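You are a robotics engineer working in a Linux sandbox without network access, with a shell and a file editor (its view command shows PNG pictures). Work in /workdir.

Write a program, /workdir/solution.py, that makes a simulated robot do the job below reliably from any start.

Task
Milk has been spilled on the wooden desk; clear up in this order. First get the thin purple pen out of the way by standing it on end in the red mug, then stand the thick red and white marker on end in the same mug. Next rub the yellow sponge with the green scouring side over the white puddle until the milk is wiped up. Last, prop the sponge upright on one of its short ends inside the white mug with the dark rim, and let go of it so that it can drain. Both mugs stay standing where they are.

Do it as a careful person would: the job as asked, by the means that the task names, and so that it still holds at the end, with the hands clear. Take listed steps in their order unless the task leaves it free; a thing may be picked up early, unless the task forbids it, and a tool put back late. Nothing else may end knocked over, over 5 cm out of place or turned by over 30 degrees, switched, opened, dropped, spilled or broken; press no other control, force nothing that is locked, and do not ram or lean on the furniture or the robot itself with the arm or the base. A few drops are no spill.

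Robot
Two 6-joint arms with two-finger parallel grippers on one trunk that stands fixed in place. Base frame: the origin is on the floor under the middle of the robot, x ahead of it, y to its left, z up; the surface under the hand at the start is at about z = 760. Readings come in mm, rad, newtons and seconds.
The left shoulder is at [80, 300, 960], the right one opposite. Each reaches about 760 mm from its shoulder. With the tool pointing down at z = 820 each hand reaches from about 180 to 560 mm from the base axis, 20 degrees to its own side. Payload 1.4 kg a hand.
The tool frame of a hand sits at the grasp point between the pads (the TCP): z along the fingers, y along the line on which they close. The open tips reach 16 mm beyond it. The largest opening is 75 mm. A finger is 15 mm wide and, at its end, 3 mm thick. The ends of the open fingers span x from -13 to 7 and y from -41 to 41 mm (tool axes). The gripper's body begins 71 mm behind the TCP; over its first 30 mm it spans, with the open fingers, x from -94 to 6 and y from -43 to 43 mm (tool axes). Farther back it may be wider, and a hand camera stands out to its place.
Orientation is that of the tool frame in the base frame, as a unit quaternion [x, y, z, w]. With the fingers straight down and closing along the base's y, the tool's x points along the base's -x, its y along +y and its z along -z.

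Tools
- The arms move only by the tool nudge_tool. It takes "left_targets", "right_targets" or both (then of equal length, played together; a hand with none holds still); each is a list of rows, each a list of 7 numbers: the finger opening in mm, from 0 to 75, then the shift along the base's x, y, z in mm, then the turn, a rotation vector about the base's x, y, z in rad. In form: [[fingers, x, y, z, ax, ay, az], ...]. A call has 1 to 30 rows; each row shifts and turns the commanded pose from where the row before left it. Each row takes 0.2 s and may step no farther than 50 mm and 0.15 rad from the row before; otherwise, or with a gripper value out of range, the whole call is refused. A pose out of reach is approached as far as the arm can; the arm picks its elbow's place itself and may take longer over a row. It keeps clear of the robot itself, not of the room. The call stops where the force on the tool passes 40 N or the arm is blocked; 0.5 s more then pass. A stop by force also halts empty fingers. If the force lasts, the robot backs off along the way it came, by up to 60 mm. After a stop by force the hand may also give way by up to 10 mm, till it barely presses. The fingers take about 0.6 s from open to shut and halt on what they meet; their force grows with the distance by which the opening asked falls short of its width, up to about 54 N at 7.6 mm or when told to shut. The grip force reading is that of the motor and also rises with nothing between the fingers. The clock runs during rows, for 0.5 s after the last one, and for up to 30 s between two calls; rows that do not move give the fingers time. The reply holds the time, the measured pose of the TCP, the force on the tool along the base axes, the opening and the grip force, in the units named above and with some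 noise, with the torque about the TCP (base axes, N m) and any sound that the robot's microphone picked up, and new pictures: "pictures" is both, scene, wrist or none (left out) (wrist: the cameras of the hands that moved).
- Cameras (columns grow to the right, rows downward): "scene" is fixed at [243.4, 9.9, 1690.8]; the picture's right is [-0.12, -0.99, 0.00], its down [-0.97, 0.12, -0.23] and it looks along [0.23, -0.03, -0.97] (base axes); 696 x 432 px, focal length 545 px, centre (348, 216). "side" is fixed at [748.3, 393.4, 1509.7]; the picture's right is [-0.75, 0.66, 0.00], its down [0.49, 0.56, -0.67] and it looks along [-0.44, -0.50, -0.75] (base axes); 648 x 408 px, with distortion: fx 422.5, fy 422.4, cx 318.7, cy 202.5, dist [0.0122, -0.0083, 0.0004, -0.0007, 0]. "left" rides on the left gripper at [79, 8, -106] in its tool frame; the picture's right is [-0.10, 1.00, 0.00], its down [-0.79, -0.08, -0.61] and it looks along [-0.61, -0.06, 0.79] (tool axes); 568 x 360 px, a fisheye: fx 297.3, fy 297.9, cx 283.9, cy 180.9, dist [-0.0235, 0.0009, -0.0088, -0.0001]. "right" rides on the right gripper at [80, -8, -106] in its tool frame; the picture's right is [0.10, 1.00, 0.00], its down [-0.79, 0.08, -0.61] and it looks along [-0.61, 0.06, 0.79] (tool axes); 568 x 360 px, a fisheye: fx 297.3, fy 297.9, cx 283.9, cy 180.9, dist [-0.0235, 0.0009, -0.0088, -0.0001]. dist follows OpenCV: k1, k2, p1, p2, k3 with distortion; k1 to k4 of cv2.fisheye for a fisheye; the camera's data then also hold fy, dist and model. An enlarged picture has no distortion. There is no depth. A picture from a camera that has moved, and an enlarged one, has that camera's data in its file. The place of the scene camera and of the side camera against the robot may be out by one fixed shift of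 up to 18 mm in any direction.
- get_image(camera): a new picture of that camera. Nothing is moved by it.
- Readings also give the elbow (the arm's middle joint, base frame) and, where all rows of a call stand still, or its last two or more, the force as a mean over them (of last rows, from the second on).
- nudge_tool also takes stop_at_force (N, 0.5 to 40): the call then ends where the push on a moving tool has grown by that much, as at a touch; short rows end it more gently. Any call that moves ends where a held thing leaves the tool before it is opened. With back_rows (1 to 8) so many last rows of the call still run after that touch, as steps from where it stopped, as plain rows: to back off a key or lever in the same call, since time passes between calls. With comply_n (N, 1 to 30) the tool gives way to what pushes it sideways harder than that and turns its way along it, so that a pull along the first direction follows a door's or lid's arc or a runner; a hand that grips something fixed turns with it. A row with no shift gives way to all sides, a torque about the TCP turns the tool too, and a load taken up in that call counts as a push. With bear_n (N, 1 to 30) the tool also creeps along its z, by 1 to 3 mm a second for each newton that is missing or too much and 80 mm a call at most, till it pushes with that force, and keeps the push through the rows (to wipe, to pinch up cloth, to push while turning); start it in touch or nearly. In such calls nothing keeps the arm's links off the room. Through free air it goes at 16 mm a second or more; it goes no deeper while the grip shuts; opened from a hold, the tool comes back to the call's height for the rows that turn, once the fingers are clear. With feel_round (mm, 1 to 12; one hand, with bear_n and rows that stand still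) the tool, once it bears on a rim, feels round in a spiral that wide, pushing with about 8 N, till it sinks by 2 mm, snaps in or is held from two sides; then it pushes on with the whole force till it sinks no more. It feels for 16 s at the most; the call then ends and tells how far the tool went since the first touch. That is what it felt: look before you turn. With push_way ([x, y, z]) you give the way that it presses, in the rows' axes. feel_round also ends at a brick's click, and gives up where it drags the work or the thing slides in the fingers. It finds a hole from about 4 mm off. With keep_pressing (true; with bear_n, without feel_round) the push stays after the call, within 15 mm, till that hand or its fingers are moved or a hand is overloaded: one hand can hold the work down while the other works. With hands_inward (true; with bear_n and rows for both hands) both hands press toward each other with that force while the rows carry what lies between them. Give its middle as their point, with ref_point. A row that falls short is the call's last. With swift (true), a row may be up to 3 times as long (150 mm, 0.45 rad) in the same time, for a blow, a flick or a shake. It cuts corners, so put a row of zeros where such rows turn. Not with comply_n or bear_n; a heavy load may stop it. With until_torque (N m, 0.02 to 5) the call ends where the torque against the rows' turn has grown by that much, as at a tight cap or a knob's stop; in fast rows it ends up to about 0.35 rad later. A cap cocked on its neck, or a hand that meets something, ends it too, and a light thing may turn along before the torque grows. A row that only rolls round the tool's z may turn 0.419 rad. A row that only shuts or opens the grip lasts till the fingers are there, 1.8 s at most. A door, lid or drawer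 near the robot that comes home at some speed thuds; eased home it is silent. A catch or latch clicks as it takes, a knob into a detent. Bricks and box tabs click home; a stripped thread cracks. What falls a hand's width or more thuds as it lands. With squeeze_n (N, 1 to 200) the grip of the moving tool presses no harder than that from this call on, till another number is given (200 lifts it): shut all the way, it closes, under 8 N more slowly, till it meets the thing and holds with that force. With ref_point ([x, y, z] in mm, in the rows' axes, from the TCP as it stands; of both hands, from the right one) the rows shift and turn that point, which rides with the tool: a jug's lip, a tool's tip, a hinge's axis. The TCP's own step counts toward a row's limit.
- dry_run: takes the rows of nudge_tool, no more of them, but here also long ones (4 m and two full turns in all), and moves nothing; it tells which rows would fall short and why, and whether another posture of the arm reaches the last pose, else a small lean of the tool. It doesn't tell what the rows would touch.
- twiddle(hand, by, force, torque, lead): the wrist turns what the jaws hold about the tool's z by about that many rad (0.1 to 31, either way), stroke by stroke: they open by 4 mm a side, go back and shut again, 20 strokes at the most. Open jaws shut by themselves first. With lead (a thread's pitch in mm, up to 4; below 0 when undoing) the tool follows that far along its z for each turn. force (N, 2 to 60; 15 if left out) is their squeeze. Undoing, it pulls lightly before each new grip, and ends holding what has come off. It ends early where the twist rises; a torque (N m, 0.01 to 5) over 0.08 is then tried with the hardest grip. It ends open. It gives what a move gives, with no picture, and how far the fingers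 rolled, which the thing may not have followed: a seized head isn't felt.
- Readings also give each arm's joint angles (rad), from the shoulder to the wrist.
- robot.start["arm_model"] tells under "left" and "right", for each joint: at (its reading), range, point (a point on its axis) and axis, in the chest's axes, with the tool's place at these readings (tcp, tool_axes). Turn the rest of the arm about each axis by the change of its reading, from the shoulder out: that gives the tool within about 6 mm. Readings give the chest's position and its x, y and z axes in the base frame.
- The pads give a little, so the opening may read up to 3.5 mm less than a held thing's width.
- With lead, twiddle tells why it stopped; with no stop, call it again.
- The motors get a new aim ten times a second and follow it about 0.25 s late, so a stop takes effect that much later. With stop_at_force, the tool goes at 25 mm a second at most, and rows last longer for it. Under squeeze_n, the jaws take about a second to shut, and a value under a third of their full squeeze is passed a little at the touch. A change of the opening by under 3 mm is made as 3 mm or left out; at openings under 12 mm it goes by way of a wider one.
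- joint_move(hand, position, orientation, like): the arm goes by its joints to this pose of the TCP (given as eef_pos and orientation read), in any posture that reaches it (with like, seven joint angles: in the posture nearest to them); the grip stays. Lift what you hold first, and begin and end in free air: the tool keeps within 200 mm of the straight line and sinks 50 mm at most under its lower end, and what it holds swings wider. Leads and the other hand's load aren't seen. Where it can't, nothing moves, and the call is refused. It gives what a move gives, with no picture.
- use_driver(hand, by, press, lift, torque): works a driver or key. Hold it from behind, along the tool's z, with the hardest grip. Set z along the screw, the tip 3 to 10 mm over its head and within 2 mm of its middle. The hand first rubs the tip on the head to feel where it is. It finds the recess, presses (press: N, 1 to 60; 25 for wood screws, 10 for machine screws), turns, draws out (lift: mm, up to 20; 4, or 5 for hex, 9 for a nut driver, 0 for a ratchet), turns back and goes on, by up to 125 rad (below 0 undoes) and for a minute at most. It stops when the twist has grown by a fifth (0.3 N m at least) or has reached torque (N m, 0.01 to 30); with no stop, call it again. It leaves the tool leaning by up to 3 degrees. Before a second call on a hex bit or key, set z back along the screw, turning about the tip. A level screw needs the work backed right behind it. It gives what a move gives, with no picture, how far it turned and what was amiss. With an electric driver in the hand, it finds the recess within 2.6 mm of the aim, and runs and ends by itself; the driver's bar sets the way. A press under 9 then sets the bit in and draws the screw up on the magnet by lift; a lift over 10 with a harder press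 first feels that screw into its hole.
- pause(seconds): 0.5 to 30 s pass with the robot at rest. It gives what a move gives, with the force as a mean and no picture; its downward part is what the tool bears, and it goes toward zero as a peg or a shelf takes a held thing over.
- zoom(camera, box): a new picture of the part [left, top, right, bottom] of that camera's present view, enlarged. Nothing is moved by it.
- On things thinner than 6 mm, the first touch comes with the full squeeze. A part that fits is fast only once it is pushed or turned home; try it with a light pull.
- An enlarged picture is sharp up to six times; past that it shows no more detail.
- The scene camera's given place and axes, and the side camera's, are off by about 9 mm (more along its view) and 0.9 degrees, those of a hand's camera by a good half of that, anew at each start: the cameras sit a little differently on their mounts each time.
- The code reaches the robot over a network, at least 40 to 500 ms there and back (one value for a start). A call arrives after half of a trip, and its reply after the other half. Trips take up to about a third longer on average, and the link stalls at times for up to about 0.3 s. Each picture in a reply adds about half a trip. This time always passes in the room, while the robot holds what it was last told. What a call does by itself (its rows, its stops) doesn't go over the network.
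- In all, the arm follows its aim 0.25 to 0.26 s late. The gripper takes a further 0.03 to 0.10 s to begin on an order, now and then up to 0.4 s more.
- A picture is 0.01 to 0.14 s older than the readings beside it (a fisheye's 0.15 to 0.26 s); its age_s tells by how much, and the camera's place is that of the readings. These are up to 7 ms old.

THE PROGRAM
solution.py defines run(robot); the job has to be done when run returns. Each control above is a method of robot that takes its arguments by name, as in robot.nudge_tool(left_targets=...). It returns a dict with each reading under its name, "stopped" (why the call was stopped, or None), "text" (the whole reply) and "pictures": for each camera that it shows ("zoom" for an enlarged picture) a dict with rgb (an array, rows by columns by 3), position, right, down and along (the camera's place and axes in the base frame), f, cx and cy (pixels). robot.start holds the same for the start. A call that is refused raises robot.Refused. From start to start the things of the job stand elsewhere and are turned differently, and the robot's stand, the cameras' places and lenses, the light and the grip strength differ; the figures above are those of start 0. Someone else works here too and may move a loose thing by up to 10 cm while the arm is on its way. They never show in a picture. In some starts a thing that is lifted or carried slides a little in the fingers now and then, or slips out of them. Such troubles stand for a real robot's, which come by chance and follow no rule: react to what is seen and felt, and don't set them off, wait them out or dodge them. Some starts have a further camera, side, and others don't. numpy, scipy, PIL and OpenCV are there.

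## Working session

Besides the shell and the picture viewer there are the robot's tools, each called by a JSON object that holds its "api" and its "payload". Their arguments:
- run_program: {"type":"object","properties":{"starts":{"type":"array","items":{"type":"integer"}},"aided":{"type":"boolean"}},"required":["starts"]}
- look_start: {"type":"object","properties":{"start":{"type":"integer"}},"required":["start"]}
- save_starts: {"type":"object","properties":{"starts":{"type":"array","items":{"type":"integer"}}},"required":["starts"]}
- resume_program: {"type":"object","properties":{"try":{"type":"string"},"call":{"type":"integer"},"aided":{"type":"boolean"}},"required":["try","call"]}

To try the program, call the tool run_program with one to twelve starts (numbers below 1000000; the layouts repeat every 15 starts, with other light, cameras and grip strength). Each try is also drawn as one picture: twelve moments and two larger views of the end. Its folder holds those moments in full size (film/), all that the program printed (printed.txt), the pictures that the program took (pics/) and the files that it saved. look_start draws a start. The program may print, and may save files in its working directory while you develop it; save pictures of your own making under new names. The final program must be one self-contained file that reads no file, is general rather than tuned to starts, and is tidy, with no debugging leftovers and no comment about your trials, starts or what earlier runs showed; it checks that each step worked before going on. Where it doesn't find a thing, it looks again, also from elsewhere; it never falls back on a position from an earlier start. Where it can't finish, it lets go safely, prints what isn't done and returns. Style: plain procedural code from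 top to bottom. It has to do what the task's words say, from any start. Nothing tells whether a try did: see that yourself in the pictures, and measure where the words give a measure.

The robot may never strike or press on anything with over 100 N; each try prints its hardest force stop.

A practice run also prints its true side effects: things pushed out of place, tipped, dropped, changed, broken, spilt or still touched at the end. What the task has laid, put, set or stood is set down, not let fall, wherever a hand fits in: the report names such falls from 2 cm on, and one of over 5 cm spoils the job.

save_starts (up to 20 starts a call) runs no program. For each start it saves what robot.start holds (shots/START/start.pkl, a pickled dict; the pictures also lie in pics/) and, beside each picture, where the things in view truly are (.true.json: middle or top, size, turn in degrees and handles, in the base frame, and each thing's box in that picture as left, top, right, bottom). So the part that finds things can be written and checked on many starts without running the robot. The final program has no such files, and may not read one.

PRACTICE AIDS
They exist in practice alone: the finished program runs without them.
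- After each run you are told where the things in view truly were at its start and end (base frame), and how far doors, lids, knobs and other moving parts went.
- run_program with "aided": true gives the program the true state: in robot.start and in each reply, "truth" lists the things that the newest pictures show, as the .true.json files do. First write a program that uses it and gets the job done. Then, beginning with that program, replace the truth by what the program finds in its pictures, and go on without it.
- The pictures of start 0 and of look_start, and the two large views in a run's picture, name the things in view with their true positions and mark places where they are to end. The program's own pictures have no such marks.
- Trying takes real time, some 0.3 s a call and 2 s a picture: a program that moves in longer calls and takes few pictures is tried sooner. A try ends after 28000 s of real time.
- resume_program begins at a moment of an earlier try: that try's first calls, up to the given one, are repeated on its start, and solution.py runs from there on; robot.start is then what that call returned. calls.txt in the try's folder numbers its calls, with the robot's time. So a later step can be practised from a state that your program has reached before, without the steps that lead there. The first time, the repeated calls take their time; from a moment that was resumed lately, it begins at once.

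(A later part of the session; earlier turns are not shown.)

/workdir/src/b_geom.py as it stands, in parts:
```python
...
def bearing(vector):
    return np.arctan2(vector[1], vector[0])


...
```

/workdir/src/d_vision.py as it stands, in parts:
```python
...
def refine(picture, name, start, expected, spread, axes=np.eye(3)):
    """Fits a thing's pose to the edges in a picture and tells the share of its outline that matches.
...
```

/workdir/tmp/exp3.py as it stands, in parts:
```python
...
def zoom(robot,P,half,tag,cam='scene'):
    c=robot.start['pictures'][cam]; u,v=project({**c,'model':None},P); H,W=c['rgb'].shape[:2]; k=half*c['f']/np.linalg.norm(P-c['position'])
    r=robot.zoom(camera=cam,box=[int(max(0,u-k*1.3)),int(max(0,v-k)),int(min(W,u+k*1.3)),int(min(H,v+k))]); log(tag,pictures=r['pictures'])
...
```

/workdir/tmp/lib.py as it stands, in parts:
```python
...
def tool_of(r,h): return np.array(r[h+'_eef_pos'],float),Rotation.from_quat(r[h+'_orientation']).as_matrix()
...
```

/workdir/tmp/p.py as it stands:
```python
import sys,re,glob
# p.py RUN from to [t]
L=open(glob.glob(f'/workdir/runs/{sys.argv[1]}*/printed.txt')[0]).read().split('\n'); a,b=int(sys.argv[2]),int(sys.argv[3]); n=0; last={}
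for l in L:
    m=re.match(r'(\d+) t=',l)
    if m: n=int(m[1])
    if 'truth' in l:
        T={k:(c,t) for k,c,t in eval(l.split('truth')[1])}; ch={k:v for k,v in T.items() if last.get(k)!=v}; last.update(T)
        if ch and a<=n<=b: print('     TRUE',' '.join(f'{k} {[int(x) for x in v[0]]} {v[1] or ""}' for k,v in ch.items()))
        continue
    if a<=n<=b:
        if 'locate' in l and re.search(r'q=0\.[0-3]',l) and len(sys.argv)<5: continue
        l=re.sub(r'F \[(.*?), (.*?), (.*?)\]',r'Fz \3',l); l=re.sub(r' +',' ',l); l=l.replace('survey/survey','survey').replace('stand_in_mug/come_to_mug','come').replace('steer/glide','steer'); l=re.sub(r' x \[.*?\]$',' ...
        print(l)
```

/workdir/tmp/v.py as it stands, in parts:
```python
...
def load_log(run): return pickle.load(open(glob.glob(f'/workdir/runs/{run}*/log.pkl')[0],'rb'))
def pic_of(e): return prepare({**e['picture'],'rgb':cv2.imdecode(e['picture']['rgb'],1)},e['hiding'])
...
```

View /workdir/tmp/m.png

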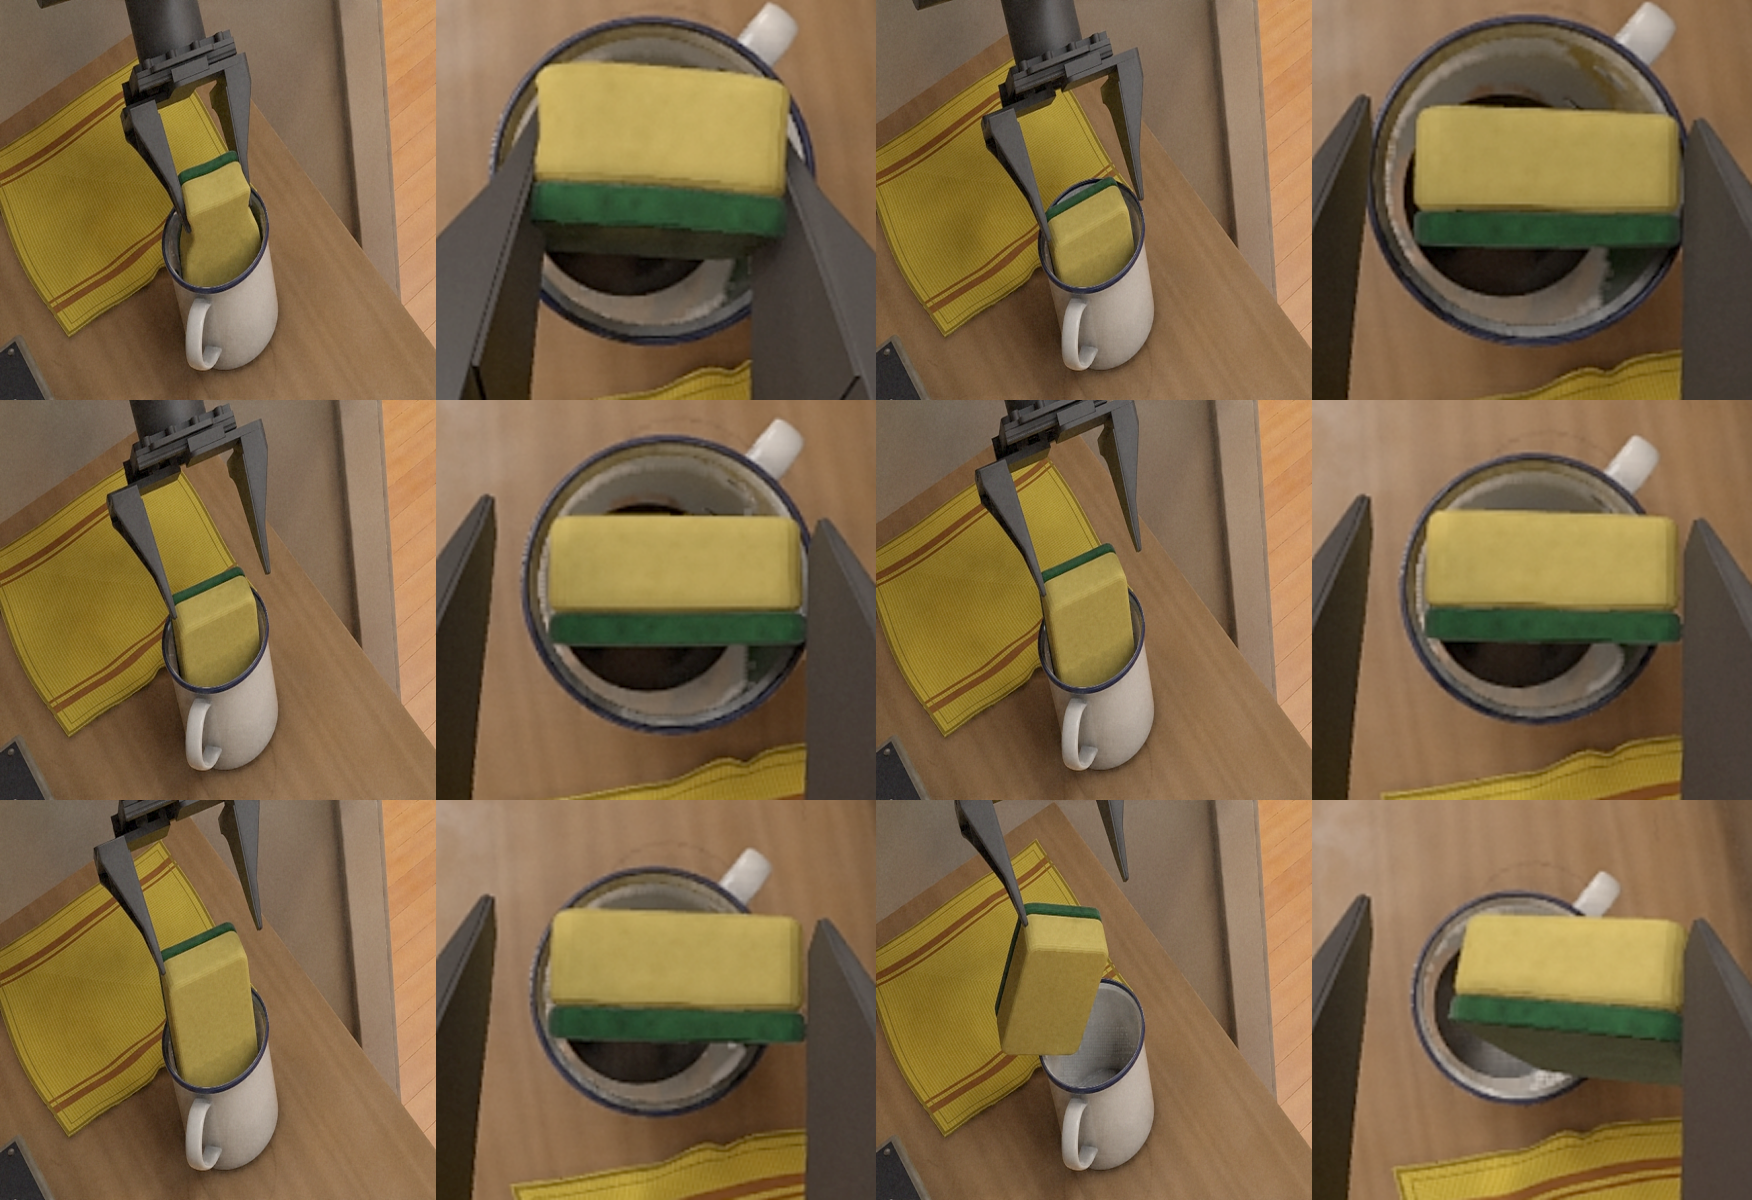

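```bash
cd /workdir; cat > tmp/probe_head.py <<'EOF'
import numpy as np, cv2
from scipy.spatial.transform import Rotation
def run(robot):
    B=[151,133,271,243]; n=[0]
    R=Rotation.from_quat(robot.start['right_orientation']).as_matrix() if 'right_orientation' in robot.start else None
    def snap(r,pic=True):
        t=[t['centre'] for t in r.get('truth',[]) if t['name'] in('sponge','enamel mug')]
        print(n[0], r.get('time'), r.get('right_eef_pos'), r.get('right_contact_force'), r.get('right_opening'), r.get('right_grip_force'), r.get('stopped'), t)
        if pic:
            z=robot.zoom(camera='side', box=B)['pictures']['zoom']['rgb']
            cv2.imwrite(f'{n[0]}_z.png', z[:,:,::-1])
        n[0]+=1
    def go(v,k=2,o=75,turn=(0,0,0),pic=True):
        r=robot.nudge_tool(right_targets=[[o,*(np.array(v,float)/k).tolist(),*(np.array(turn,float)/k).tolist()]]*k+[[o,0,0,0,0,0,0]]); snap(r,pic); return r
    robot.zoom(camera='side', box=B)
    r=robot.nudge_tool(right_targets=[[75,0,0,0,0,0,0]], squeeze_n=25); snap(r)
    R=Rotation.from_quat(r['right_orientation']).as_matrix(); Z=np.array([0,0,1.]); back=-R[:,2]*[1,1,0]; back/=np.linalg.norm(back); y=R[:,1]
    print(R.round(2).tolist())
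EOF
cat > tmp/zs.py <<'EOF'
import cv2,numpy as np,glob,sys
fs=sorted(glob.glob(f'runs/{sys.argv[1]}*/*_z.png'),key=lambda f:int(f.split('/')[-1].split('_')[0]))
ims=[cv2.resize(cv2.imread(f),(327,300),interpolation=cv2.INTER_AREA) for f in fs]
while len(ims)%5: ims.append(0*ims[0])
im=np.vstack([np.hstack(ims[i:i+5]) for i in range(0,len(ims),5)])
cv2.imwrite('tmp/m.png',(255*(im/255.)**.75).astype(np.uint8))
EOF
cp tmp/probe_head.py solution.py; cat >> solution.py <<'EOF'
    for _ in range(4): go(-R[:,2]*20)
EOF
```

```text
(no output)
```

{"api": "resume_program", "payload": {"try": "008_start0", "call": 270, "aided": true}}

```text
start 0: the program ran to its end; ended at 356 s after 11 calls; force stops 0; side effects: none; picture: runs/010_start0/film.png
truly, at the start (base frame, mm): pen middle [545.0, 30.0, 765.0], turned 0.0 degrees; mug middle [579.0, 118.0, 807.0], turned 12.0 degrees; marker pen middle [448.0, 143.0, 769.0], turned -116.0 degrees; sponge middle [603.0, -89.0, 776.0]; enamel mug middle [529.0, -210.0, 800.0], turned 41.0 degrees; dust cloth middle [537.0, -396.0, 761.0], its own corners [[433.0, -496.0, 761.0], [631.0, -500.0, 762.0], [635.0, -302.0, 762.0], [441.0, -297.0, 762.0]], 100% lying open; step six button middle [613.0, 316.0, 800.0], slid to -0.0 (shut 0.0, open 3.0); step seven button middle [613.0, 280.0, 800.0], slid to -0.0 (shut 0.0, open 3.0); step five button middle [613.0, 352.0, 800.0], slid to -0.0 (shut 0.0, open 3.0); step eight button middle [613.0, 244.0, 800.0], slid to -0.0 (shut 0.0, open 3.0); step four button middle [613.0, 388.0, 800.0], slid to -0.0 (shut 0.0, open 3.0); step three button middle [613.0, 424.0, 800.0], slid to -0.0 (shut 0.0, open 3.0); step two button middle [613.0, 460.0, 800.0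], slid to -0.0 (shut 0.0, open 3.0); tap tempo button middle [669.0, 370.0, 808.0], slid to -0.0 (shut 0.0, open 3.0); pattern clear button middle [669.0, 420.0, 808.0], slid to -0.0 (shut 0.0, open 3.0); drum machine middle [675.0, 370.0, 790.0], turned -90.0 degrees
truly, at the end (base frame, mm): pen middle [519.0, 126.0, 827.0], turned -10.0 degrees; mug middle [553.0, 133.0, 807.0], turned 13.0 degrees; marker pen middle [532.0, 117.0, 829.0], turned -162.0 degrees; sponge middle [518.0, -223.0, 811.0]; enamel mug middle [529.0, -211.0, 800.0], turned 40.0 degrees; dust cloth middle [537.0, -396.0, 761.0], its own corners [[433.0, -496.0, 761.0], [631.0, -500.0, 762.0], [635.0, -302.0, 762.0], [441.0, -297.0, 762.0]], 100% lying open; cassette copy button middle [715.0, -137.0, 824.0], slid to -0.0 (shut 0.0, open 3.0); cassette record button middle [715.0, -99.0, 824.0], slid to -0.0 (shut 0.0, open 3.0); cassette stop button middle [715.0, -61.0, 824.0], slid to -0.0 (shut 0.0, open 3.0); cassette play button middle [715.0, -23.0, 824.0], slid to -0.0 (shut 0.0, open 3.0); step five button middle [613.0, 352.0, 800.0], slid to -0.0 (shut 0.0, open 3.0); step six button middle [613.0, 316.0, 800.0], slid to -0.0 (shut 0.0, open 3.0); right cassette lid middle [837.0, -175.0, 837.0], turned to -0.0 degrees (shut 0.0, open 100.0); step four button middle [613.0, 388.0, 800.0], slid to -0.0 (shut 0.0, open 3.0); step seven button middle [613.0, 280.0, 800.0], slid to -0.0 (shut 0.0, open 3.0); step three button middle [613.0, 424.0, 800.0], slid to -0.0 (shut 0.0, open 3.0)
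truly, parts that move: step six button slides from 0 (shut) to 3 (open) mm: -0 at the start, -0 to -0 on the way, -0 at the end; step seven button slides from 0 (shut) to 3 (open) mm: -0 at the start, -0 to -0 on the way, -0 at the end; step five button slides from 0 (shut) to 3 (open) mm: -0 at the start, -0 to -0 on the way, -0 at the end; step eight button slides from 0 (shut) to 3 (open) mm: -0 at the start, -0 to -0 on the way, -0 at the end; step four button slides from 0 (shut) to 3 (open) mm: -0 at the start, -0 to -0 on the way, -0 at the end; step three button slides from 0 (shut) to 3 (open) mm: -0 at the start, -0 to -0 on the way, -0 at the end; step two button slides from 0 (shut) to 3 (open) mm: -0 at the start, -0 to -0 on the way, -0 at the end; tap tempo button slides from 0 (shut) to 3 (open) mm: -0 at the start, -0 to -0 on the way, -0 at the end
0 350.3 [514.6, -218.7, 867.3] [-0.8, 0.3, 1.1] 75.1 0.0 None [[519.0, -221.0, 811.0], [529.0, -210.0, 800.0]]
[[0.11, 0.98, 0.18], [0.69, -0.21, 0.69], [0.71, 0.05, -0.7]]
1 351.6 [508.3, -229.6, 868.9] [-0.3, 1.2, -1.5] 75.1 0.1 None [[516.0, -224.0, 811.0], [529.0, -211.0, 800.0]]
2 353.0 [503.4, -243.9, 879.8] [-0.2, 0.3, -2.1] 75.1 0.0 None [[518.0, -223.0, 811.0], [529.0, -211.0, 800.0]]
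3 354.4 [499.9, -258.3, 893.8] [0.9, 0.4, -1.2] 75.1 0.1 None [[518.0, -223.0, 811.0], [529.0, -211.0, 800.0]]
4 355.8 [497.0, -272.5, 908.0] [-0.5, 1.0, -2.8] 75.1 0.2 None [[518.0, -223.0, 811.0], [529.0, -211.0, 800.0]]
```

```bash
cd /workdir; python tmp/zs.py 010
```

```text
(no output)
```

View /workdir/tmp/m.png

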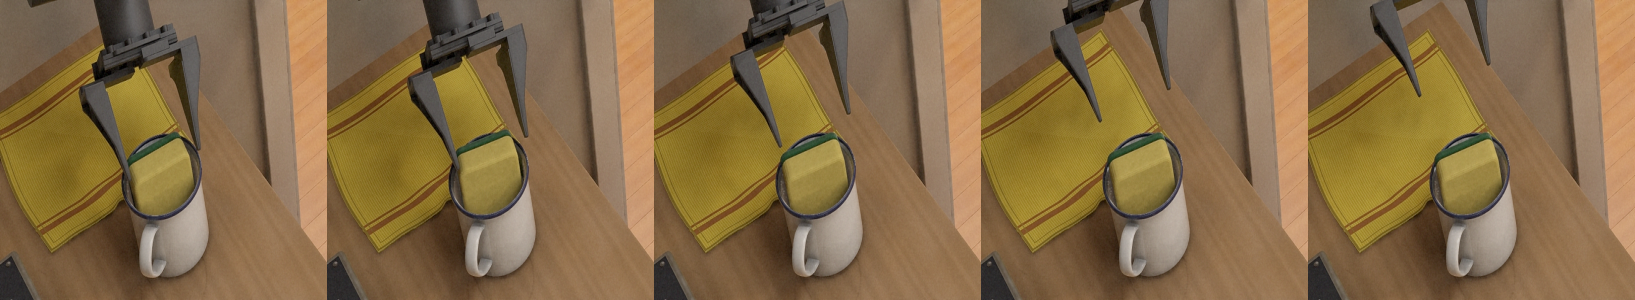

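```bash
cd /workdir; python tmp/p.py 008 150 234 | cut -c1-200
```

```text
150 t=186.4 r recover/lay_down/steer n=5 [450.7 41.8 797.3] lag [0. 3.5 7.9] [ 0.8 0. -0.2] Fz -1.0 o 39.2 6.0 
     TRUE sponge [456, 44, 787] 
151 t=187.4 r recover/lay_down/touch_down/glide n=2 [450. 42. 790.7] lag [-0.7 3.7 7.3] [ 0.8 0. -0.2] Fz 2.6 o 39.2 6.3 
     TRUE sponge [455, 44, 781] 
152 t=188.4 r recover/lay_down/touch_down/glide n=2 [451.2 43. 787.3] lag [0.5 4.7 9.9] [ 1.1 -0.2 -0.1] Fz 2.4 o 39.2 6.3 
     TRUE sponge [456, 45, 778] 
153 t=189.5 r recover/lay_down/touch_down/glide n=2 [453.1 43.2 784.8] lag [ 2.4 4.9 13.4] [ 1.2 -0.6 -0.1] Fz 4.2 o 39.2 7.0 
     TRUE sponge [457, 45, 777] 
154 t=190.5 r recover/lay_down/touch_down/glide n=2 [454.3 43.7 782.8] lag [ 3.6 5.4 17.4] [ 1.4 -0.9 -0.1] Fz 4.4 o 39.2 7.0 
     TRUE sponge [458, 46, 777] 
155 t=191.6 r recover/lay_down/touch_down/glide n=2 [454.5 43.1 782.9] lag [ 3.8 4.8 10.4] [ 1.4 -0.9 -0.1] Fz 2.7 o 39.2 7.0 
156 t=192.6 r recover/lay_down/let_go/set_fingers n=1 [453.6 42.8 782.3] lag [2.9 4.5 9.8] [ 1.3 -0.8 -0.2] Fz 1.7 o 75.1 0.1 
     TRUE sponge [458, 45, 776] 
157 t=194.2 r recover/lay_down/let_go/glide n=5 [448.2 37.1 833. ] lag [-2.5 -1.2 -9.5] [-0.6 0.9 0. ] Fz -2.6 o 75.1 0.0 
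     TRUE sponge [456, 42, 776] 
158 t=195.4 r recover/park/rise/glide n=3 [447.4 37.8 870.3] lag [-3.3 -0.5 -9.7] [-0.5 0.6 0.2] Fz -2.0 o 75.1 0.1 
159 t=199.0 r recover/park/travel n=15 [ 293. -349.7 962.6] lag [3. 0.3 2.6] [-0.6 0.1 -0.4] Fz 0.9 o 75.1 0.1 
 [66] locate sponge q=0.95 [478.9 41.9 775.8]
 [66] locate red mug q=0.63 [561.7 131.2 855.2]
 [66] locate white mug q=0.59 [ 541.2 -230. 840.2]
 [67] locate white mug q=0.51 [ 540.7 -229.9 840.6]
 handle white mug 44
 [68] locate red mug q=0.66 [560.9 129.9 856.6]
 handle red mug 12
 [68] standing pen q=0.86 [540.1 134.6 830.4] x [-0.26, -0.17, 0.95]
 [68] standing marker q=1.00 [565.7 116.3 833.2] x [0.13, -0.26, 0.96]
SURVEY 199.0 lying ['sponge', 'red mug', 'white mug'] standing ['pen', 'marker'] puddle 4988 [489.1 -72.1 760. ]
 milk left 5123.25
PLAN sponge middle 0.02 left [12.3 40.1 0. ] (45.4, 9) cpu 0.2
PLAN sponge middle 0.02 left [12.3 40.1 0. ] (45.4, 9) cpu 0.2
164 t=205.7 l pick_up/travel n=12 [470.4 41.4 897.9] lag [-1.3 1. 2.5] [ 0.7 -0.9 0. ] Fz -0.3 o 75.1 0.1 
 [70] locate sponge q=0.95 [463.4 14.4 787.6]
166 t=207.4 l pick_up/steer n=4 [458. 14.3 864.1] lag [0.6 3.1 4.5] [ 0.9 -1.3 0.1] Fz -0.2 o 75.1 0.1 
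 [71] locate sponge q=0.96 [460.7 16.4 782.6]
168 t=209.0 l pick_up/steer n=3 [456.5 12.5 833.6] lag [ 3.9 1.3 10.1] [ 0.5 -1.6 0.5] Fz 1.6 o 75.1 0.1 
 [72] locate sponge q=0.96 [456.9 19. 782.3]
170 t=210.3 l pick_up/steer n=2 [447.7 18.9 818.7] lag [2.1 3.3 3.1] [ 1.1 -0.8 0.4] Fz 0.4 o 75.1 0.1 
 [73] locate sponge q=0.96 [457.4 20.9 783.5]
172 t=212.1 l pick_up/steer n=4 [451.6 17.5 802.3] lag [ 3.6 2.2 12.5] [ 0.8 -2. 0.9] Fz 3.8 o 75.1 0.1 
     TRUE sponge [456, 44, 778] 
 [74] locate sponge q=0.91 [454.7 25.1 784.5]
174 t=215.6 l pick_up/set_fingers n=1 [451.9 21.6 800.6] lag [ 3.9 6.3 10.8] [ 2. -2.2 0.7] Fz 3.5 o 40.2 5.3 
     TRUE sponge [457, 45, 779] 
175 t=217.3 l pick_up/rise/glide n=4 [449.9 20.1 863.7] lag [ 1.9 4.8 -6.3] [ 2. -0.8 0.8] Fz -1.0 o 38.9 0.1 stopped in row 4 (left hand): the held thing left the tool; the commanded pose is now the 
     TRUE sponge [460, 39, 776] 
Setback: the left hand was stopped: stopped in row 4 (left hand): the held thing left the tool; the commanded pose is now the measured one
176 t=218.3 l recover/park/rise/glide n=2 [448.5 20.5 870.3] lag [-1.4 0.4 -9.7] [ 0.7 0.6 -0.1] Fz -2.1 o 38.9 0.0 
177 t=222.0 l recover/park/travel n=15 [292.4 348.8 963.7] lag [ 2.4 -1.2 3.7] [ 0.4 -1.2 0. ] Fz 1.2 o 75.1 0.0 
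 [75] locate sponge q=0.95 [482.6 38.7 775.8]
 [75] locate red mug q=0.65 [561.7 131.4 855.2]
 [75] locate white mug q=0.57 [ 541.2 -230.1 840.2]
 [76] locate white mug q=0.51 [ 540.8 -229.7 840.6]
 handle white mug 44
 [77] locate red mug q=0.68 [561. 129.8 856.6]
 handle red mug 12
 [77] standing pen q=1.00 [540.3 131.9 829.8] x [-0.26, -0.21, 0.94]
 [77] standing marker q=1.00 [565.8 116.2 833.1] x [0.13, -0.26, 0.96]
SURVEY 222.0 lying ['sponge', 'red mug', 'white mug'] standing ['pen', 'marker'] puddle 4988 [489.1 -72.1 760. ]
 milk left 5123.25
PLAN sponge middle 0.05 right [ 7.5 40.1 0. ] (45.4, 9) cpu 0.2
PLAN sponge middle 0.05 right [ 7.5 40.1 0. ] (45.4, 9) cpu 0.2
182 t=229.3 r pick_up/travel n=15 [475.3 35.9 902.3] lag [-0. -1.8 6.9] [-0. 0.3 -0. ] Fz 0.3 o 75.1 0.1 
 [79] locate sponge q=0.93 [459.9 32.3 772.3]
184 t=231.0 r pick_up/steer n=4 [455.8 30.1 844.3] lag [ 3.1 -2.7 4.2] [-0.3 0.1 -1.3] Fz -0.1 o 75.1 0.0 
 [80] locate sponge q=0.97 [461.8 36.6 771.8]
186 t=232.6 r pick_up/steer n=3 [456.1 38.8 824.7] lag [ 4.6 0.5 11.5] [ 0.2 -0.3 -0.2] Fz 3.1 o 75.1 0.1 
 [81] locate sponge q=0.97 [462.5 37.2 772. ]
188 t=234.0 r pick_up/steer n=2 [455.7 36.9 813.8] lag [5.1 1.5 9.8] [ 0.3 -0.6 -0.4] Fz 1.9 o 75.1 0.1 
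 [82] locate sponge q=0.95 [463.8 37.8 771.6]
190 t=235.7 r pick_up/steer n=4 [457.3 37. 779.6] lag [5.9 2. 8.2] [ 0.2 -0.6 -0.6] Fz 1.1 o 75.1 0.1 
 [83] locate sponge q=0.88 [469. 41.3 766.2]
192 t=238.9 r pick_up/set_fingers n=1 [457.9 37.9 779.1] lag [6.5 2.9 7.7] [ 0.5 -0.8 -0.3] Fz 2.1 o 40.5 8.4 
     TRUE sponge [461, 40, 777] 
193 t=240.5 r pick_up/rise/glide n=5 [452.6 31.3 862.8] lag [ 1.2 -3.7 -7.2] [-0.9 0.5 -0.3] Fz -2.2 o 40.5 8.3 
     TRUE sponge [456, 34, 857] 
 [84] held sponge q=0.65 [-0.5 0.5 15.1] foot [-35.6 -0. 46.3] pitch 48.3
195 t=242.7 r wipe/travel n=6 [467.2 -72.7 870.2] lag [1.5 0.4 8.4] [ 0.1 -0.6 -0.8] Fz 1.3 o 40.5 7.8 
     TRUE sponge [470, -69, 867] 
 [85] held sponge q=0.67 [-0.2 0.8 15.5] foot [-35.3 0.1 46.7] pitch 48.3
197 t=244.8 r wipe/steer n=6 [466.5 -72. 784.9] lag [2.5 1.5 8.5] [-0.1 -0.4 -0.7] Fz 2.5 o 40.5 8.4 
     TRUE sponge [470, -69, 782] 
198 t=245.9 r wipe/touch_down/glide n=2 [467.8 -71.3 779.7] lag [3.8 2.2 9.3] [ 0.1 -0.6 -0.6] Fz 1.7 o 40.5 8.0 
     TRUE sponge [471, -68, 778] 
199 t=246.9 r wipe/touch_down/glide n=2 [469.6 -70.5 777.6] lag [ 5.6 3. 13.2] [ 0.3 -1. -0.6] Fz 3.7 o 40.5 8.1 
     TRUE sponge [472, -68, 777] 
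200 t=247.9 r wipe/touch_down/glide n=2 [471.4 -69.4 775.1] lag [ 7.4 4.1 16.7] [ 0.6 -1.4 -0.6] Fz 5.3 o 40.5 9.0 
     TRUE sponge [473, -67, 776] 
201 t=249.0 r wipe/touch_down/glide n=2 [473.6 -68.2 772.8] lag [ 9.6 5.3 20.4] [ 0.9 -2.1 -0.6] Fz 8.7 o 40.5 9.4 
     TRUE sponge [475, -66, 776] 
202 t=250.0 r wipe/touch_down/glide n=2 [473.7 -68.6 773.1] lag [ 9.7 4.9 12.6] [ 0.9 -2.1 -0.6] Fz 3.4 o 40.5 9.2 
203 t=256.7 r wipe n=30 [451.7 -79. 773.6] lag [-14. -5.9 19.1] [ 4.3 -3.3 0.9] Fz 1.0 o 40.5 8.4 
     TRUE sponge [453, -73, 776] 
204 t=263.3 r wipe n=30 [441. -54.7 775.7] lag [-24.7 18.4 21.2] [ 3.4 -4.2 -0.8] Fz 0.2 o 40.5 9.2 
     TRUE sponge [444, -50, 777] 
205 t=265.7 r wipe n=9 [478.5 -71.9 772.6] lag [12.8 1.2 18.1] [ 0.6 -2.5 -0.8] Fz 5.5 o 40.5 8.7 
     TRUE sponge [482, -72, 776] 
206 t=267.4 r wipe/rise/glide n=5 [465.5 -76. 855.5] lag [-0.2 -2.9 -4.5] [-1.1 0.6 -0.7] Fz -0.4 o 40.5 7.6 
     TRUE sponge [469, -74, 852] 
 [86] held sponge q=0.61 [-0.7 0.7 16.4] foot [-35.4 0.1 48.2] pitch 47.5
208 t=269.9 r lay_down/travel n=6 [449.2 36.9 868.6] lag [ 0.6 -0.7 6. ] [ 0.1 -0.4 -0.2] Fz 1.5 o 40.5 7.9 
     TRUE sponge [452, 40, 863] 
 [87] held sponge q=0.61 [-0.4 0.4 16.3] foot [-35. -0.1 48.2] pitch 47.3
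210 t=272.4 r lay_down/steer n=6 [452.3 41. 789.7] lag [4.2 2.1 8.1] [ 0.5 -0.1 -0.2] Fz 2.3 o 40.5 7.7 
     TRUE sponge [456, 43, 785] 
211 t=273.4 r lay_down/touch_down/glide n=2 [452.6 41.6 783.1] lag [4.5 2.7 7.5] [ 0.5 -0.1 -0.3] Fz 2.2 o 40.5 7.8 
     TRUE sponge [457, 44, 779] 
212 t=274.4 r lay_down/touch_down/glide n=2 [453.5 43.1 780.8] lag [ 5.4 4.2 11.2] [ 0.7 -0.4 -0.3] Fz 1.9 o 40.5 7.9 
     TRUE sponge [457, 44, 777] 
213 t=275.4 r lay_down/touch_down/glide n=2 [454.6 43.5 778.9] lag [ 6.5 4.6 15.3] [ 1. -0.7 -0.3] Fz 4.6 o 40.5 8.1 
     TRUE sponge [458, 45, 777] 
214 t=276.4 r lay_down/touch_down/glide n=2 [454.4 43.7 779.3] lag [ 6.3 4.8 10.9] [ 0.9 -0.8 -0.4] Fz 1.2 o 40.5 8.7 
215 t=277.5 r lay_down/let_go/set_fingers n=1 [454. 42.7 778.3] lag [5.9 3.8 9.9] [ 0.7 -0.7 -0.3] Fz 1.8 o 75.1 0.1 
     TRUE sponge [458, 44, 776] 
216 t=279.1 r lay_down/let_go/glide n=5 [449.4 36.8 833.1] lag [ 1.3 -2.1 -5.3] [-0.5 0.5 -0.3] Fz -1.9 o 75.1 0.1 
     TRUE sponge [457, 42, 776] 
217 t=280.3 r survey/park/rise/glide n=3 [449.7 36.5 874.4] lag [ 1.6 -2.4 -5.6] [-0.6 0.7 -0.2] Fz -1.5 o 75.1 0.0 
218 t=283.9 r survey/park/travel n=15 [ 296.4 -348.6 962.8] lag [6.4 1.4 2.8] [-0.8 0.1 -0.2] Fz 0.8 o 75.1 0.0 
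 [88] locate sponge q=0.95 [479.9 41.9 775.8]
 [88] locate red mug q=0.64 [561.7 131.2 855.2]
 [88] locate white mug q=0.57 [ 541.1 -230. 840.2]
 [89] locate white mug q=0.53 [ 541. -229.7 840.6]
 handle white mug 44
 [90] locate red mug q=0.67 [560.9 129.8 856.6]
 handle red mug 12
 [90] standing pen q=1.00 [540.2 131.9 829.9] x [-0.26, -0.21, 0.94]
 [90] standing marker q=1.00 [565.7 116.2 833.2] x [0.13, -0.26, 0.96]
SURVEY 283.9 lying ['sponge', 'red mug', 'white mug'] standing ['pen', 'marker'] puddle 4988 [489.1 -72.1 760. ]
 milk left 0.0
PLAN sponge end 0.07 right [11.2 34.4 0. ] (14, 5) cpu 0.1
223 t=290.6 r pick_up/travel n=14 [444.3 33.1 893.4] lag [ 0.7 -1.6 1.5] [-0.1 0.1 -0.2] Fz 0.4 o 75.1 0.0 
 [92] locate sponge q=0.95 [457.7 37.2 772. ]
225 t=292.3 r pick_up/steer n=4 [426.5 29.7 844.4] lag [ 5.5 -0.6 2.9] [ 0. -0.2 -1. ] Fz 0.6 o 75.1 0.0 
 [93] locate sponge q=0.97 [459.4 40.3 770.8]
227 t=293.9 r pick_up/steer n=3 [421.4 34. 819. ] lag [3.6 1.7 9. ] [ 0.3 -0.3 -0.4] Fz 2.3 o 75.1 0.0 
 [94] locate sponge q=0.97 [460.5 41.5 770.6]
229 t=295.8 r pick_up/steer n=5 [423.5 33.4 776.1] lag [2.9 2.1 8.5] [ 0.4 -0.4 -0.2] Fz 1.8 o 75.1 0.1 
 [95] locate sponge q=0.81 [456.8 27.5 765.7]
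Setback: the fingers have not come down beside the sponge
231 t=297.7 r recover/park/rise/glide n=5 [421.4 30.5 874.3] lag [ 0.8 -0.8 -5.7] [-0.9 0.8 -0.2] Fz -2.2 o 75.1 0.0 
232 t=301.2 r recover/park/travel n=14 [ 297.7 -350.6 962.3] lag [ 7.7 -0.6 2.3] [-1.2 -0.1 -0.6] Fz 0.9 o 75.1 0.2 
 [96] locate sponge q=0.95 [479.9 41.3 775.7]
 [96] locate red mug q=0.67 [561.7 131.3 855.2]
 [96] locate white mug q=0.59 [ 541.1 -230. 840.2]
 [97] locate white mug q=0.51 [ 540.6 -229.8 840.6]
 handle white mug 44
 [98] locate red mug q=0.68 [561. 129.8 856.6]
 handle red mug 12
 [98] standing pen q=0.86 [540.1 134.6 830.4] x [-0.26, -0.17, 0.95]
 [98] standing marker q=1.00 [565.8 116.2 833.2] x [0.13, -0.26, 0.96]
SURVEY 301.2 lying ['sponge', 'red mug', 'white mug'] standing ['pen', 'marker'] puddle 4988 [489.1 -72.1 760. ]
PLAN sponge end 0.07 right [12.3 34.4 0. ] (14, 5) cpu 0.1
```

```bash
cd /workdir; python tmp/v.py 008 3 400 '72:75,82:85,94:96,102' ; echo done
```

```text
done
```

View /workdir/tmp/m.png

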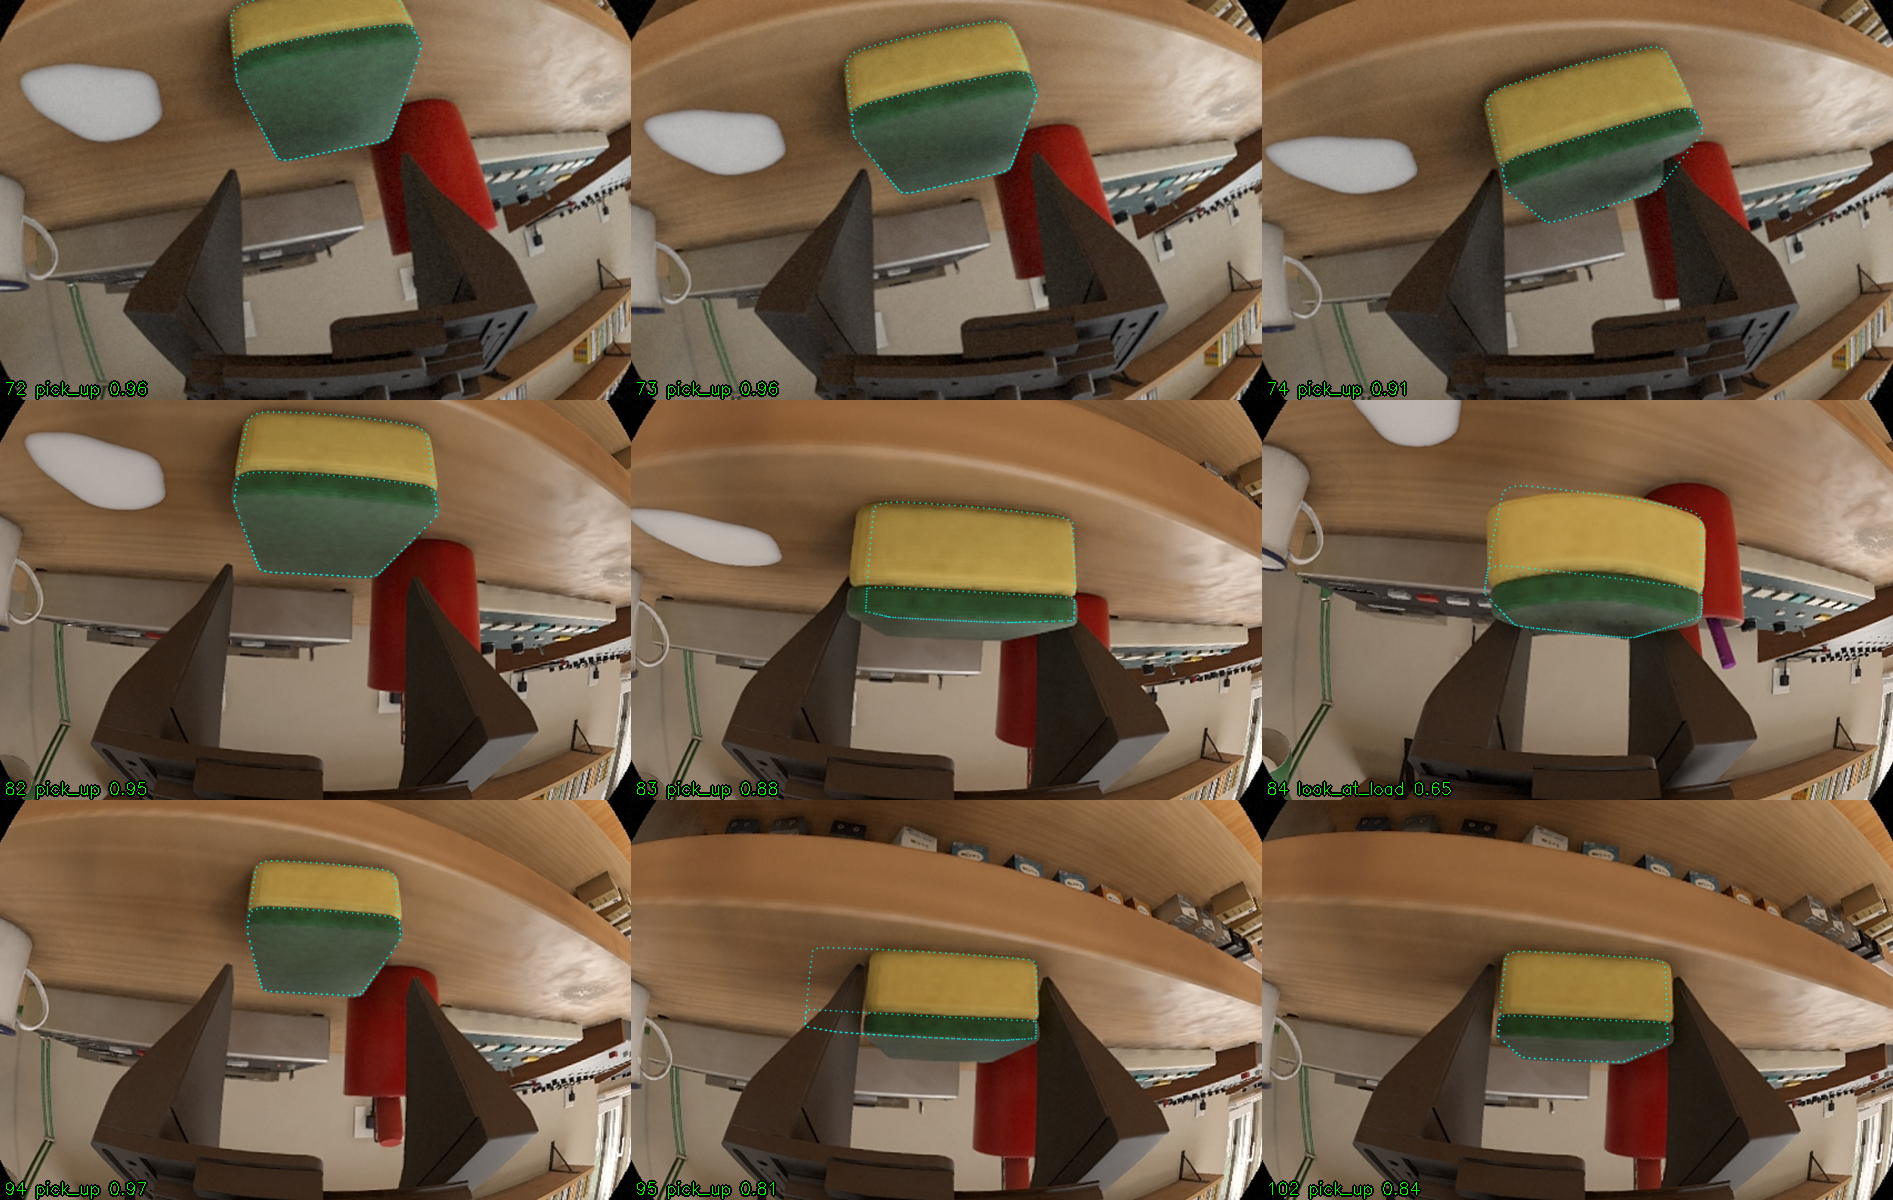

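```bash
cd /workdir; cat > tmp/t1.py <<'EOF'
from v import *
L,M=load_log('008')
for i,e in enumerate(L):
    if e['picture'].get('model') and 'pick_up' in e['where'] and 'look_at_load' not in e['where']:
        h='left' if np.linalg.norm(e['picture']['position']-e['now']['left_eef_pos'])<200 else 'right'
        t=tool_of(e['now'],h)
        for k,n,p,q in e['fits']:
            pic=pic_of(e); lv=(p[0],rot(bearing(p[1][:,0])*Z))
            p2,q2=refine(pic,n,p,lv,[60,60,20,.15,.15,.5])
            up=p2[1][:,2]; above=(t[0]-p2[0])@up; flat=p2[0]+above*(up-Z)
            print(i,h,n,f'{q:.2f} {q2:.2f}',p[0],np.degrees(p[1][:2,2]),'| free',p2[0],np.degrees(up[:2]),'above',round(above),'levelled',flat)
EOF
python tmp/t1.py; python - <<'EOF'
import sys; sys.path.insert(0,'/workdir/tmp')
from v import *
L,M=load_log('008')
p=pic_of(L[113])
for v in range(190,250,4): print(v,p['rgb'][v,290],round(float(p['green'][v,290]),2),round(float(p['foam'][v,290]),2))
EOF
```

```text
3 left pen 0.89 0.88 [558.4   5.  779.3] [-0.8 -0.2] | free [541.7   7.1 788.3] [-2.5 -0.4] above 102 levelled [537.2   6.5 788.2]
4 left pen 0.90 0.91 [543.8   7.6 780.3] [-1.4 -0.1] | free [545.    7.5 779.5] [-2.   0.1] above 68 levelled [542.6   7.6 779.4]
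5 left pen 0.88 0.88 [541.2  10.7 779.2] [-2.2 -0.1] | free [544.9  10.8 777.6] [-2.9 -0.3] above 39 levelled [542.9  10.6 777.6]
6 left pen 0.86 0.86 [546.   13.2 778.9] [-3.2 -0.1] | free [552.5  13.2 776.9] [-4.4  0.2] above 27 levelled [550.3  13.3 776.9]
17 left marker 0.82 0.80 [456.4 123.1 763.6] [1.1 2.4] | free [455.2 120.7 766.4] [2.  3.1] above 118 levelled [459.2 127.1 766.1]
18 left marker 0.70 0.68 [449.6 126.7 761. ] [1.  2.2] | free [449.4 126.2 761.3] [1.2 2.4] above 69 levelled [450.8 129.1 761.2]
19 left marker 0.60 0.60 [446.9 132.9 761.1] [0.6 1.9] | free [446.3 131.6 761.4] [0.6 2.5] above 26 levelled [446.6 132.7 761.4]
20 left marker 0.59 0.58 [447.4 135.4 762.6] [0.5 1.9] | free [447.  134.5 762.8] [-0.1  2.5] above 15 levelled [447.  135.1 762.8]
33 right sponge 0.93 0.93 [602.  -94.2 771.6] [0.2 0.5] | free [602.4 -93.9 771.8] [1.  1.1] above 126 levelled [604.7 -91.6 771.7]
34 right sponge 0.97 0.97 [604.  -91.  771.7] [2.1 1.6] | free [604.  -91.  771.7] [2.1 1.7] above 64 levelled [606.3 -89.1 771.6]
35 right sponge 0.97 0.97 [604.7 -90.5 771. ] [2.  1.6] | free [604.7 -90.5 771. ] [2.  1.6] above 57 levelled [606.8 -88.9 770.9]
36 right sponge 0.86 0.85 [608.5 -87.8 770.1] [1.5 1.9] | free [608.6 -87.7 770. ] [1.5 1.9] above 15 levelled [609.  -87.2 770. ]
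42 left sponge 0.94 0.94 [462.6  14.7 787.9] [-2.4  4. ] | free [462.4  14.5 787.8] [-3.3  4.8] above 111 levelled [456.   23.8 787.2]
43 left sponge 0.96 0.96 [461.4  16.3 782.7] [-1.4  4.9] | free [460.7  16.1 782.9] [-2.   5.8] above 82 levelled [457.9  24.4 782.4]
44 left sponge 0.96 0.96 [457.4  20.  782.7] [-2.7  6.9] | free [457.3  20.  782.7] [-2.8  7.1] above 45 levelled [455.2  25.6 782.3]
45 left sponge 0.95 0.95 [457.5  21.8 784.5] [-2.9  6.9] | free [457.4  21.8 784.5] [-3.   7.1] above 30 levelled [455.8  25.6 784.2]
46 left sponge 0.98 0.98 [458.1  21.2 784.5] [-2.8  6.8] | free [458.2  21.3 784.5] [-2.8  7. ] above 40 levelled [456.2  26.1 784.1]
47 left sponge 0.96 0.94 [456.6  22.5 782.9] [-3.1  7.3] | free [456.6  22.5 782.9] [-3.1  7.4] above 28 levelled [455.1  26.  782.6]
52 left sponge 0.95 0.95 [462.4  16.5 786.9] [-2.2  4.5] | free [462.9  16.8 787.3] [-1.3  6.7] above 114 levelled [460.4  30.2 786.5]
53 left sponge 0.95 0.95 [459.6  19.2 782.2] [-2.2  5.3] | free [459.3  19.1 782.3] [-2.5  6.1] above 77 levelled [455.9  27.3 781.8]
54 left sponge 0.97 0.97 [456.4  21.7 780.8] [-2.8  6.7] | free [456.4  21.7 780.8] [-2.9  7. ] above 49 levelled [453.9  27.7 780.3]
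55 left sponge 0.95 0.95 [456.6  24.  783.2] [-3.1  6.8] | free [456.5  24.  783.3] [-3.1  7.1] above 31 levelled [454.8  27.8 783. ]
56 left sponge 0.94 0.94 [455.5  25.4 782.6] [-2.9  8.2] | free [455.6  25.3 782.6] [-2.9  8.3] above 22 levelled [454.4  28.6 782.3]
61 right sponge 0.93 0.93 [457.5  38.8 771.9] [0.2 0.5] | free [457.8  39.  772.2] [1.  1.1] above 126 levelled [460.1  41.3 772.2]
62 right sponge 0.96 0.96 [457.9  41.8 771.4] [1.7 1.5] | free [457.9  41.8 771.4] [1.7 1.6] above 77 levelled [460.3  43.9 771.3]
63 right sponge 0.96 0.96 [459.5  43.8 771.3] [1.7 1.8] | free [459.5  43.8 771.4] [1.7 1.9] above 45 levelled [460.8  45.3 771.3]
64 right sponge 0.86 0.86 [461.8  46.2 771.4] [1.3 2.1] | free [461.8  46.2 771.4] [1.3 2. ] above 11 levelled [462.1  46.6 771.4]
70 left sponge 0.95 0.95 [463.4  14.4 787.6] [-2.2  4.2] | free [463.4  14.3 787.4] [-2.9  5.2] above 112 levelled [457.8  24.5 786.8]
71 left sponge 0.96 0.96 [460.7  16.4 782.6] [-1.6  5.1] | free [460.1  16.2 782.7] [-2.1  5.9] above 81 levelled [457.1  24.5 782.2]
72 left sponge 0.96 0.97 [456.9  19.  782.3] [-2.7  6.9] | free [456.9  18.9 782.3] [-2.8  7.2] above 50 levelled [454.5  25.2 781.9]
73 left sponge 0.96 0.96 [457.4  20.9 783.5] [-3.  7.] | free [457.5  20.8 783.5] [-3.   7.2] above 35 levelled [455.6  25.2 783.1]
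74 left sponge 0.91 0.89 [454.7  25.1 784.5] [-3.7 11.9] | free [454.8  25.  784.5] [-3.7 12.2] above 16 levelled [453.8  28.4 784.1]
79 right sponge 0.93 0.93 [459.9  32.3 772.3] [ 0.2 -0.2] | free [460.   32.3 772. ] [-0.2 -0.6] above 130 levelled [459.5  31.  772. ]
80 right sponge 0.97 0.97 [461.8  36.6 771.8] [2.2 1.7] | free [461.7  36.5 771.8] [2.3 1.8] above 72 levelled [464.6  38.8 771.8]
81 right sponge 0.97 0.97 [462.5  37.2 772. ] [2.2 1.9] | free [462.5  37.2 772. ] [2.2 1.9] above 52 levelled [464.5  38.9 771.9]
82 right sponge 0.95 0.96 [463.8  37.8 771.6] [1.9 1.9] | free [463.8  37.8 771.6] [1.9 1.9] above 42 levelled [465.2  39.2 771.5]
83 right sponge 0.88 0.88 [469.   41.3 766.2] [7.1 2.6] | free [469.   41.3 766.2] [7.1 2.6] above 12 levelled [470.4  41.8 766.1]
92 right sponge 0.95 0.95 [457.7  37.2 772. ] [1.6 0.5] | free [459.1  37.6 771.9] [3.2 0.7] above 120 levelled [465.7  39.  771.7]
93 right sponge 0.97 0.97 [459.4  40.3 770.8] [2.2 1.6] | free [459.4  40.3 770.8] [2.3 1.6] above 72 levelled [462.2  42.2 770.7]
94 right sponge 0.97 0.94 [460.5  41.5 770.6] [2.  1.9] | free [460.6  41.8 770.5] [2.  1.8] above 47 levelled [462.3  43.2 770.4]
95 right sponge 0.81 0.80 [456.8  27.5 765.7] [9.3 3.4] | free [457.1  28.2 765.5] [9.5 3.1] above 5 levelled [458.   28.4 765.4]
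99 right sponge 0.95 0.95 [457.2  36.8 771.6] [1.4 0.6] | free [458.4  37.1 771.5] [2.8 1. ] above 122 levelled [464.3  39.2 771.4]
100 right sponge 0.97 0.97 [459.3  39.7 770.8] [2.3 1.6] | free [459.3  39.7 770.8] [2.3 1.6] above 77 levelled [462.4  41.9 770.7]
101 right sponge 0.96 0.97 [460.9  41.6 770.5] [2.  1.7] | free [460.8  41.6 770.5] [2.1 1.8] above 42 levelled [462.3  42.9 770.5]
102 right sponge 0.84 0.84 [464.2  42.2 770.6] [1.8 1.7] | free [464.1  42.2 770.6] [1.9 1.7] above 3 levelled [464.2  42.3 770.6]
106 right sponge 0.95 0.95 [450.2  25.6 771.3] [1.5 0.4] | free [451.2  25.8 771.3] [2.8 0.8] above 125 levelled [457.3  27.6 771.1]
107 right sponge 0.97 0.96 [452.1  28.7 770.2] [2.2 1.5] | free [452.1  28.7 770.2] [2.2 1.5] above 73 levelled [455.   30.7 770.2]
108 right sponge 0.97 0.97 [453.3  30.6 770.5] [2.  1.8] | free [453.2  30.6 770.5] [2.  1.9] above 39 levelled [454.5  31.8 770.4]
109 right sponge 0.86 0.86 [455.8  32.  770.4] [1.7 1.6] | free [455.7  32.  770.4] [1.8 1.7] above 4 levelled [455.8  32.1 770.4]
190 [93 78 32] 0.0 0.83
194 [34 55 29] 1.0 1.0
198 [27 58 30] 1.0 1.0
202 [26 56 29] 1.0 1.0
206 [24 52 26] 1.0 1.0
210 [24 48 25] 1.0 1.0
214 [20 20 10] 0.29 1.0
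218 [26 22 11] 0.0 0.51
222 [29 25 13] 0.0 0.49
226 [38 34 20] 0.0 0.5
230 [41 37 20] 0.0 0.6
234 [116 108  95] 0.0 0.0
238 [143 133 123] 0.0 0.0
242 [135 122 110] 0.0 0.0
246 [85 77 73] 0.0 0.0
```

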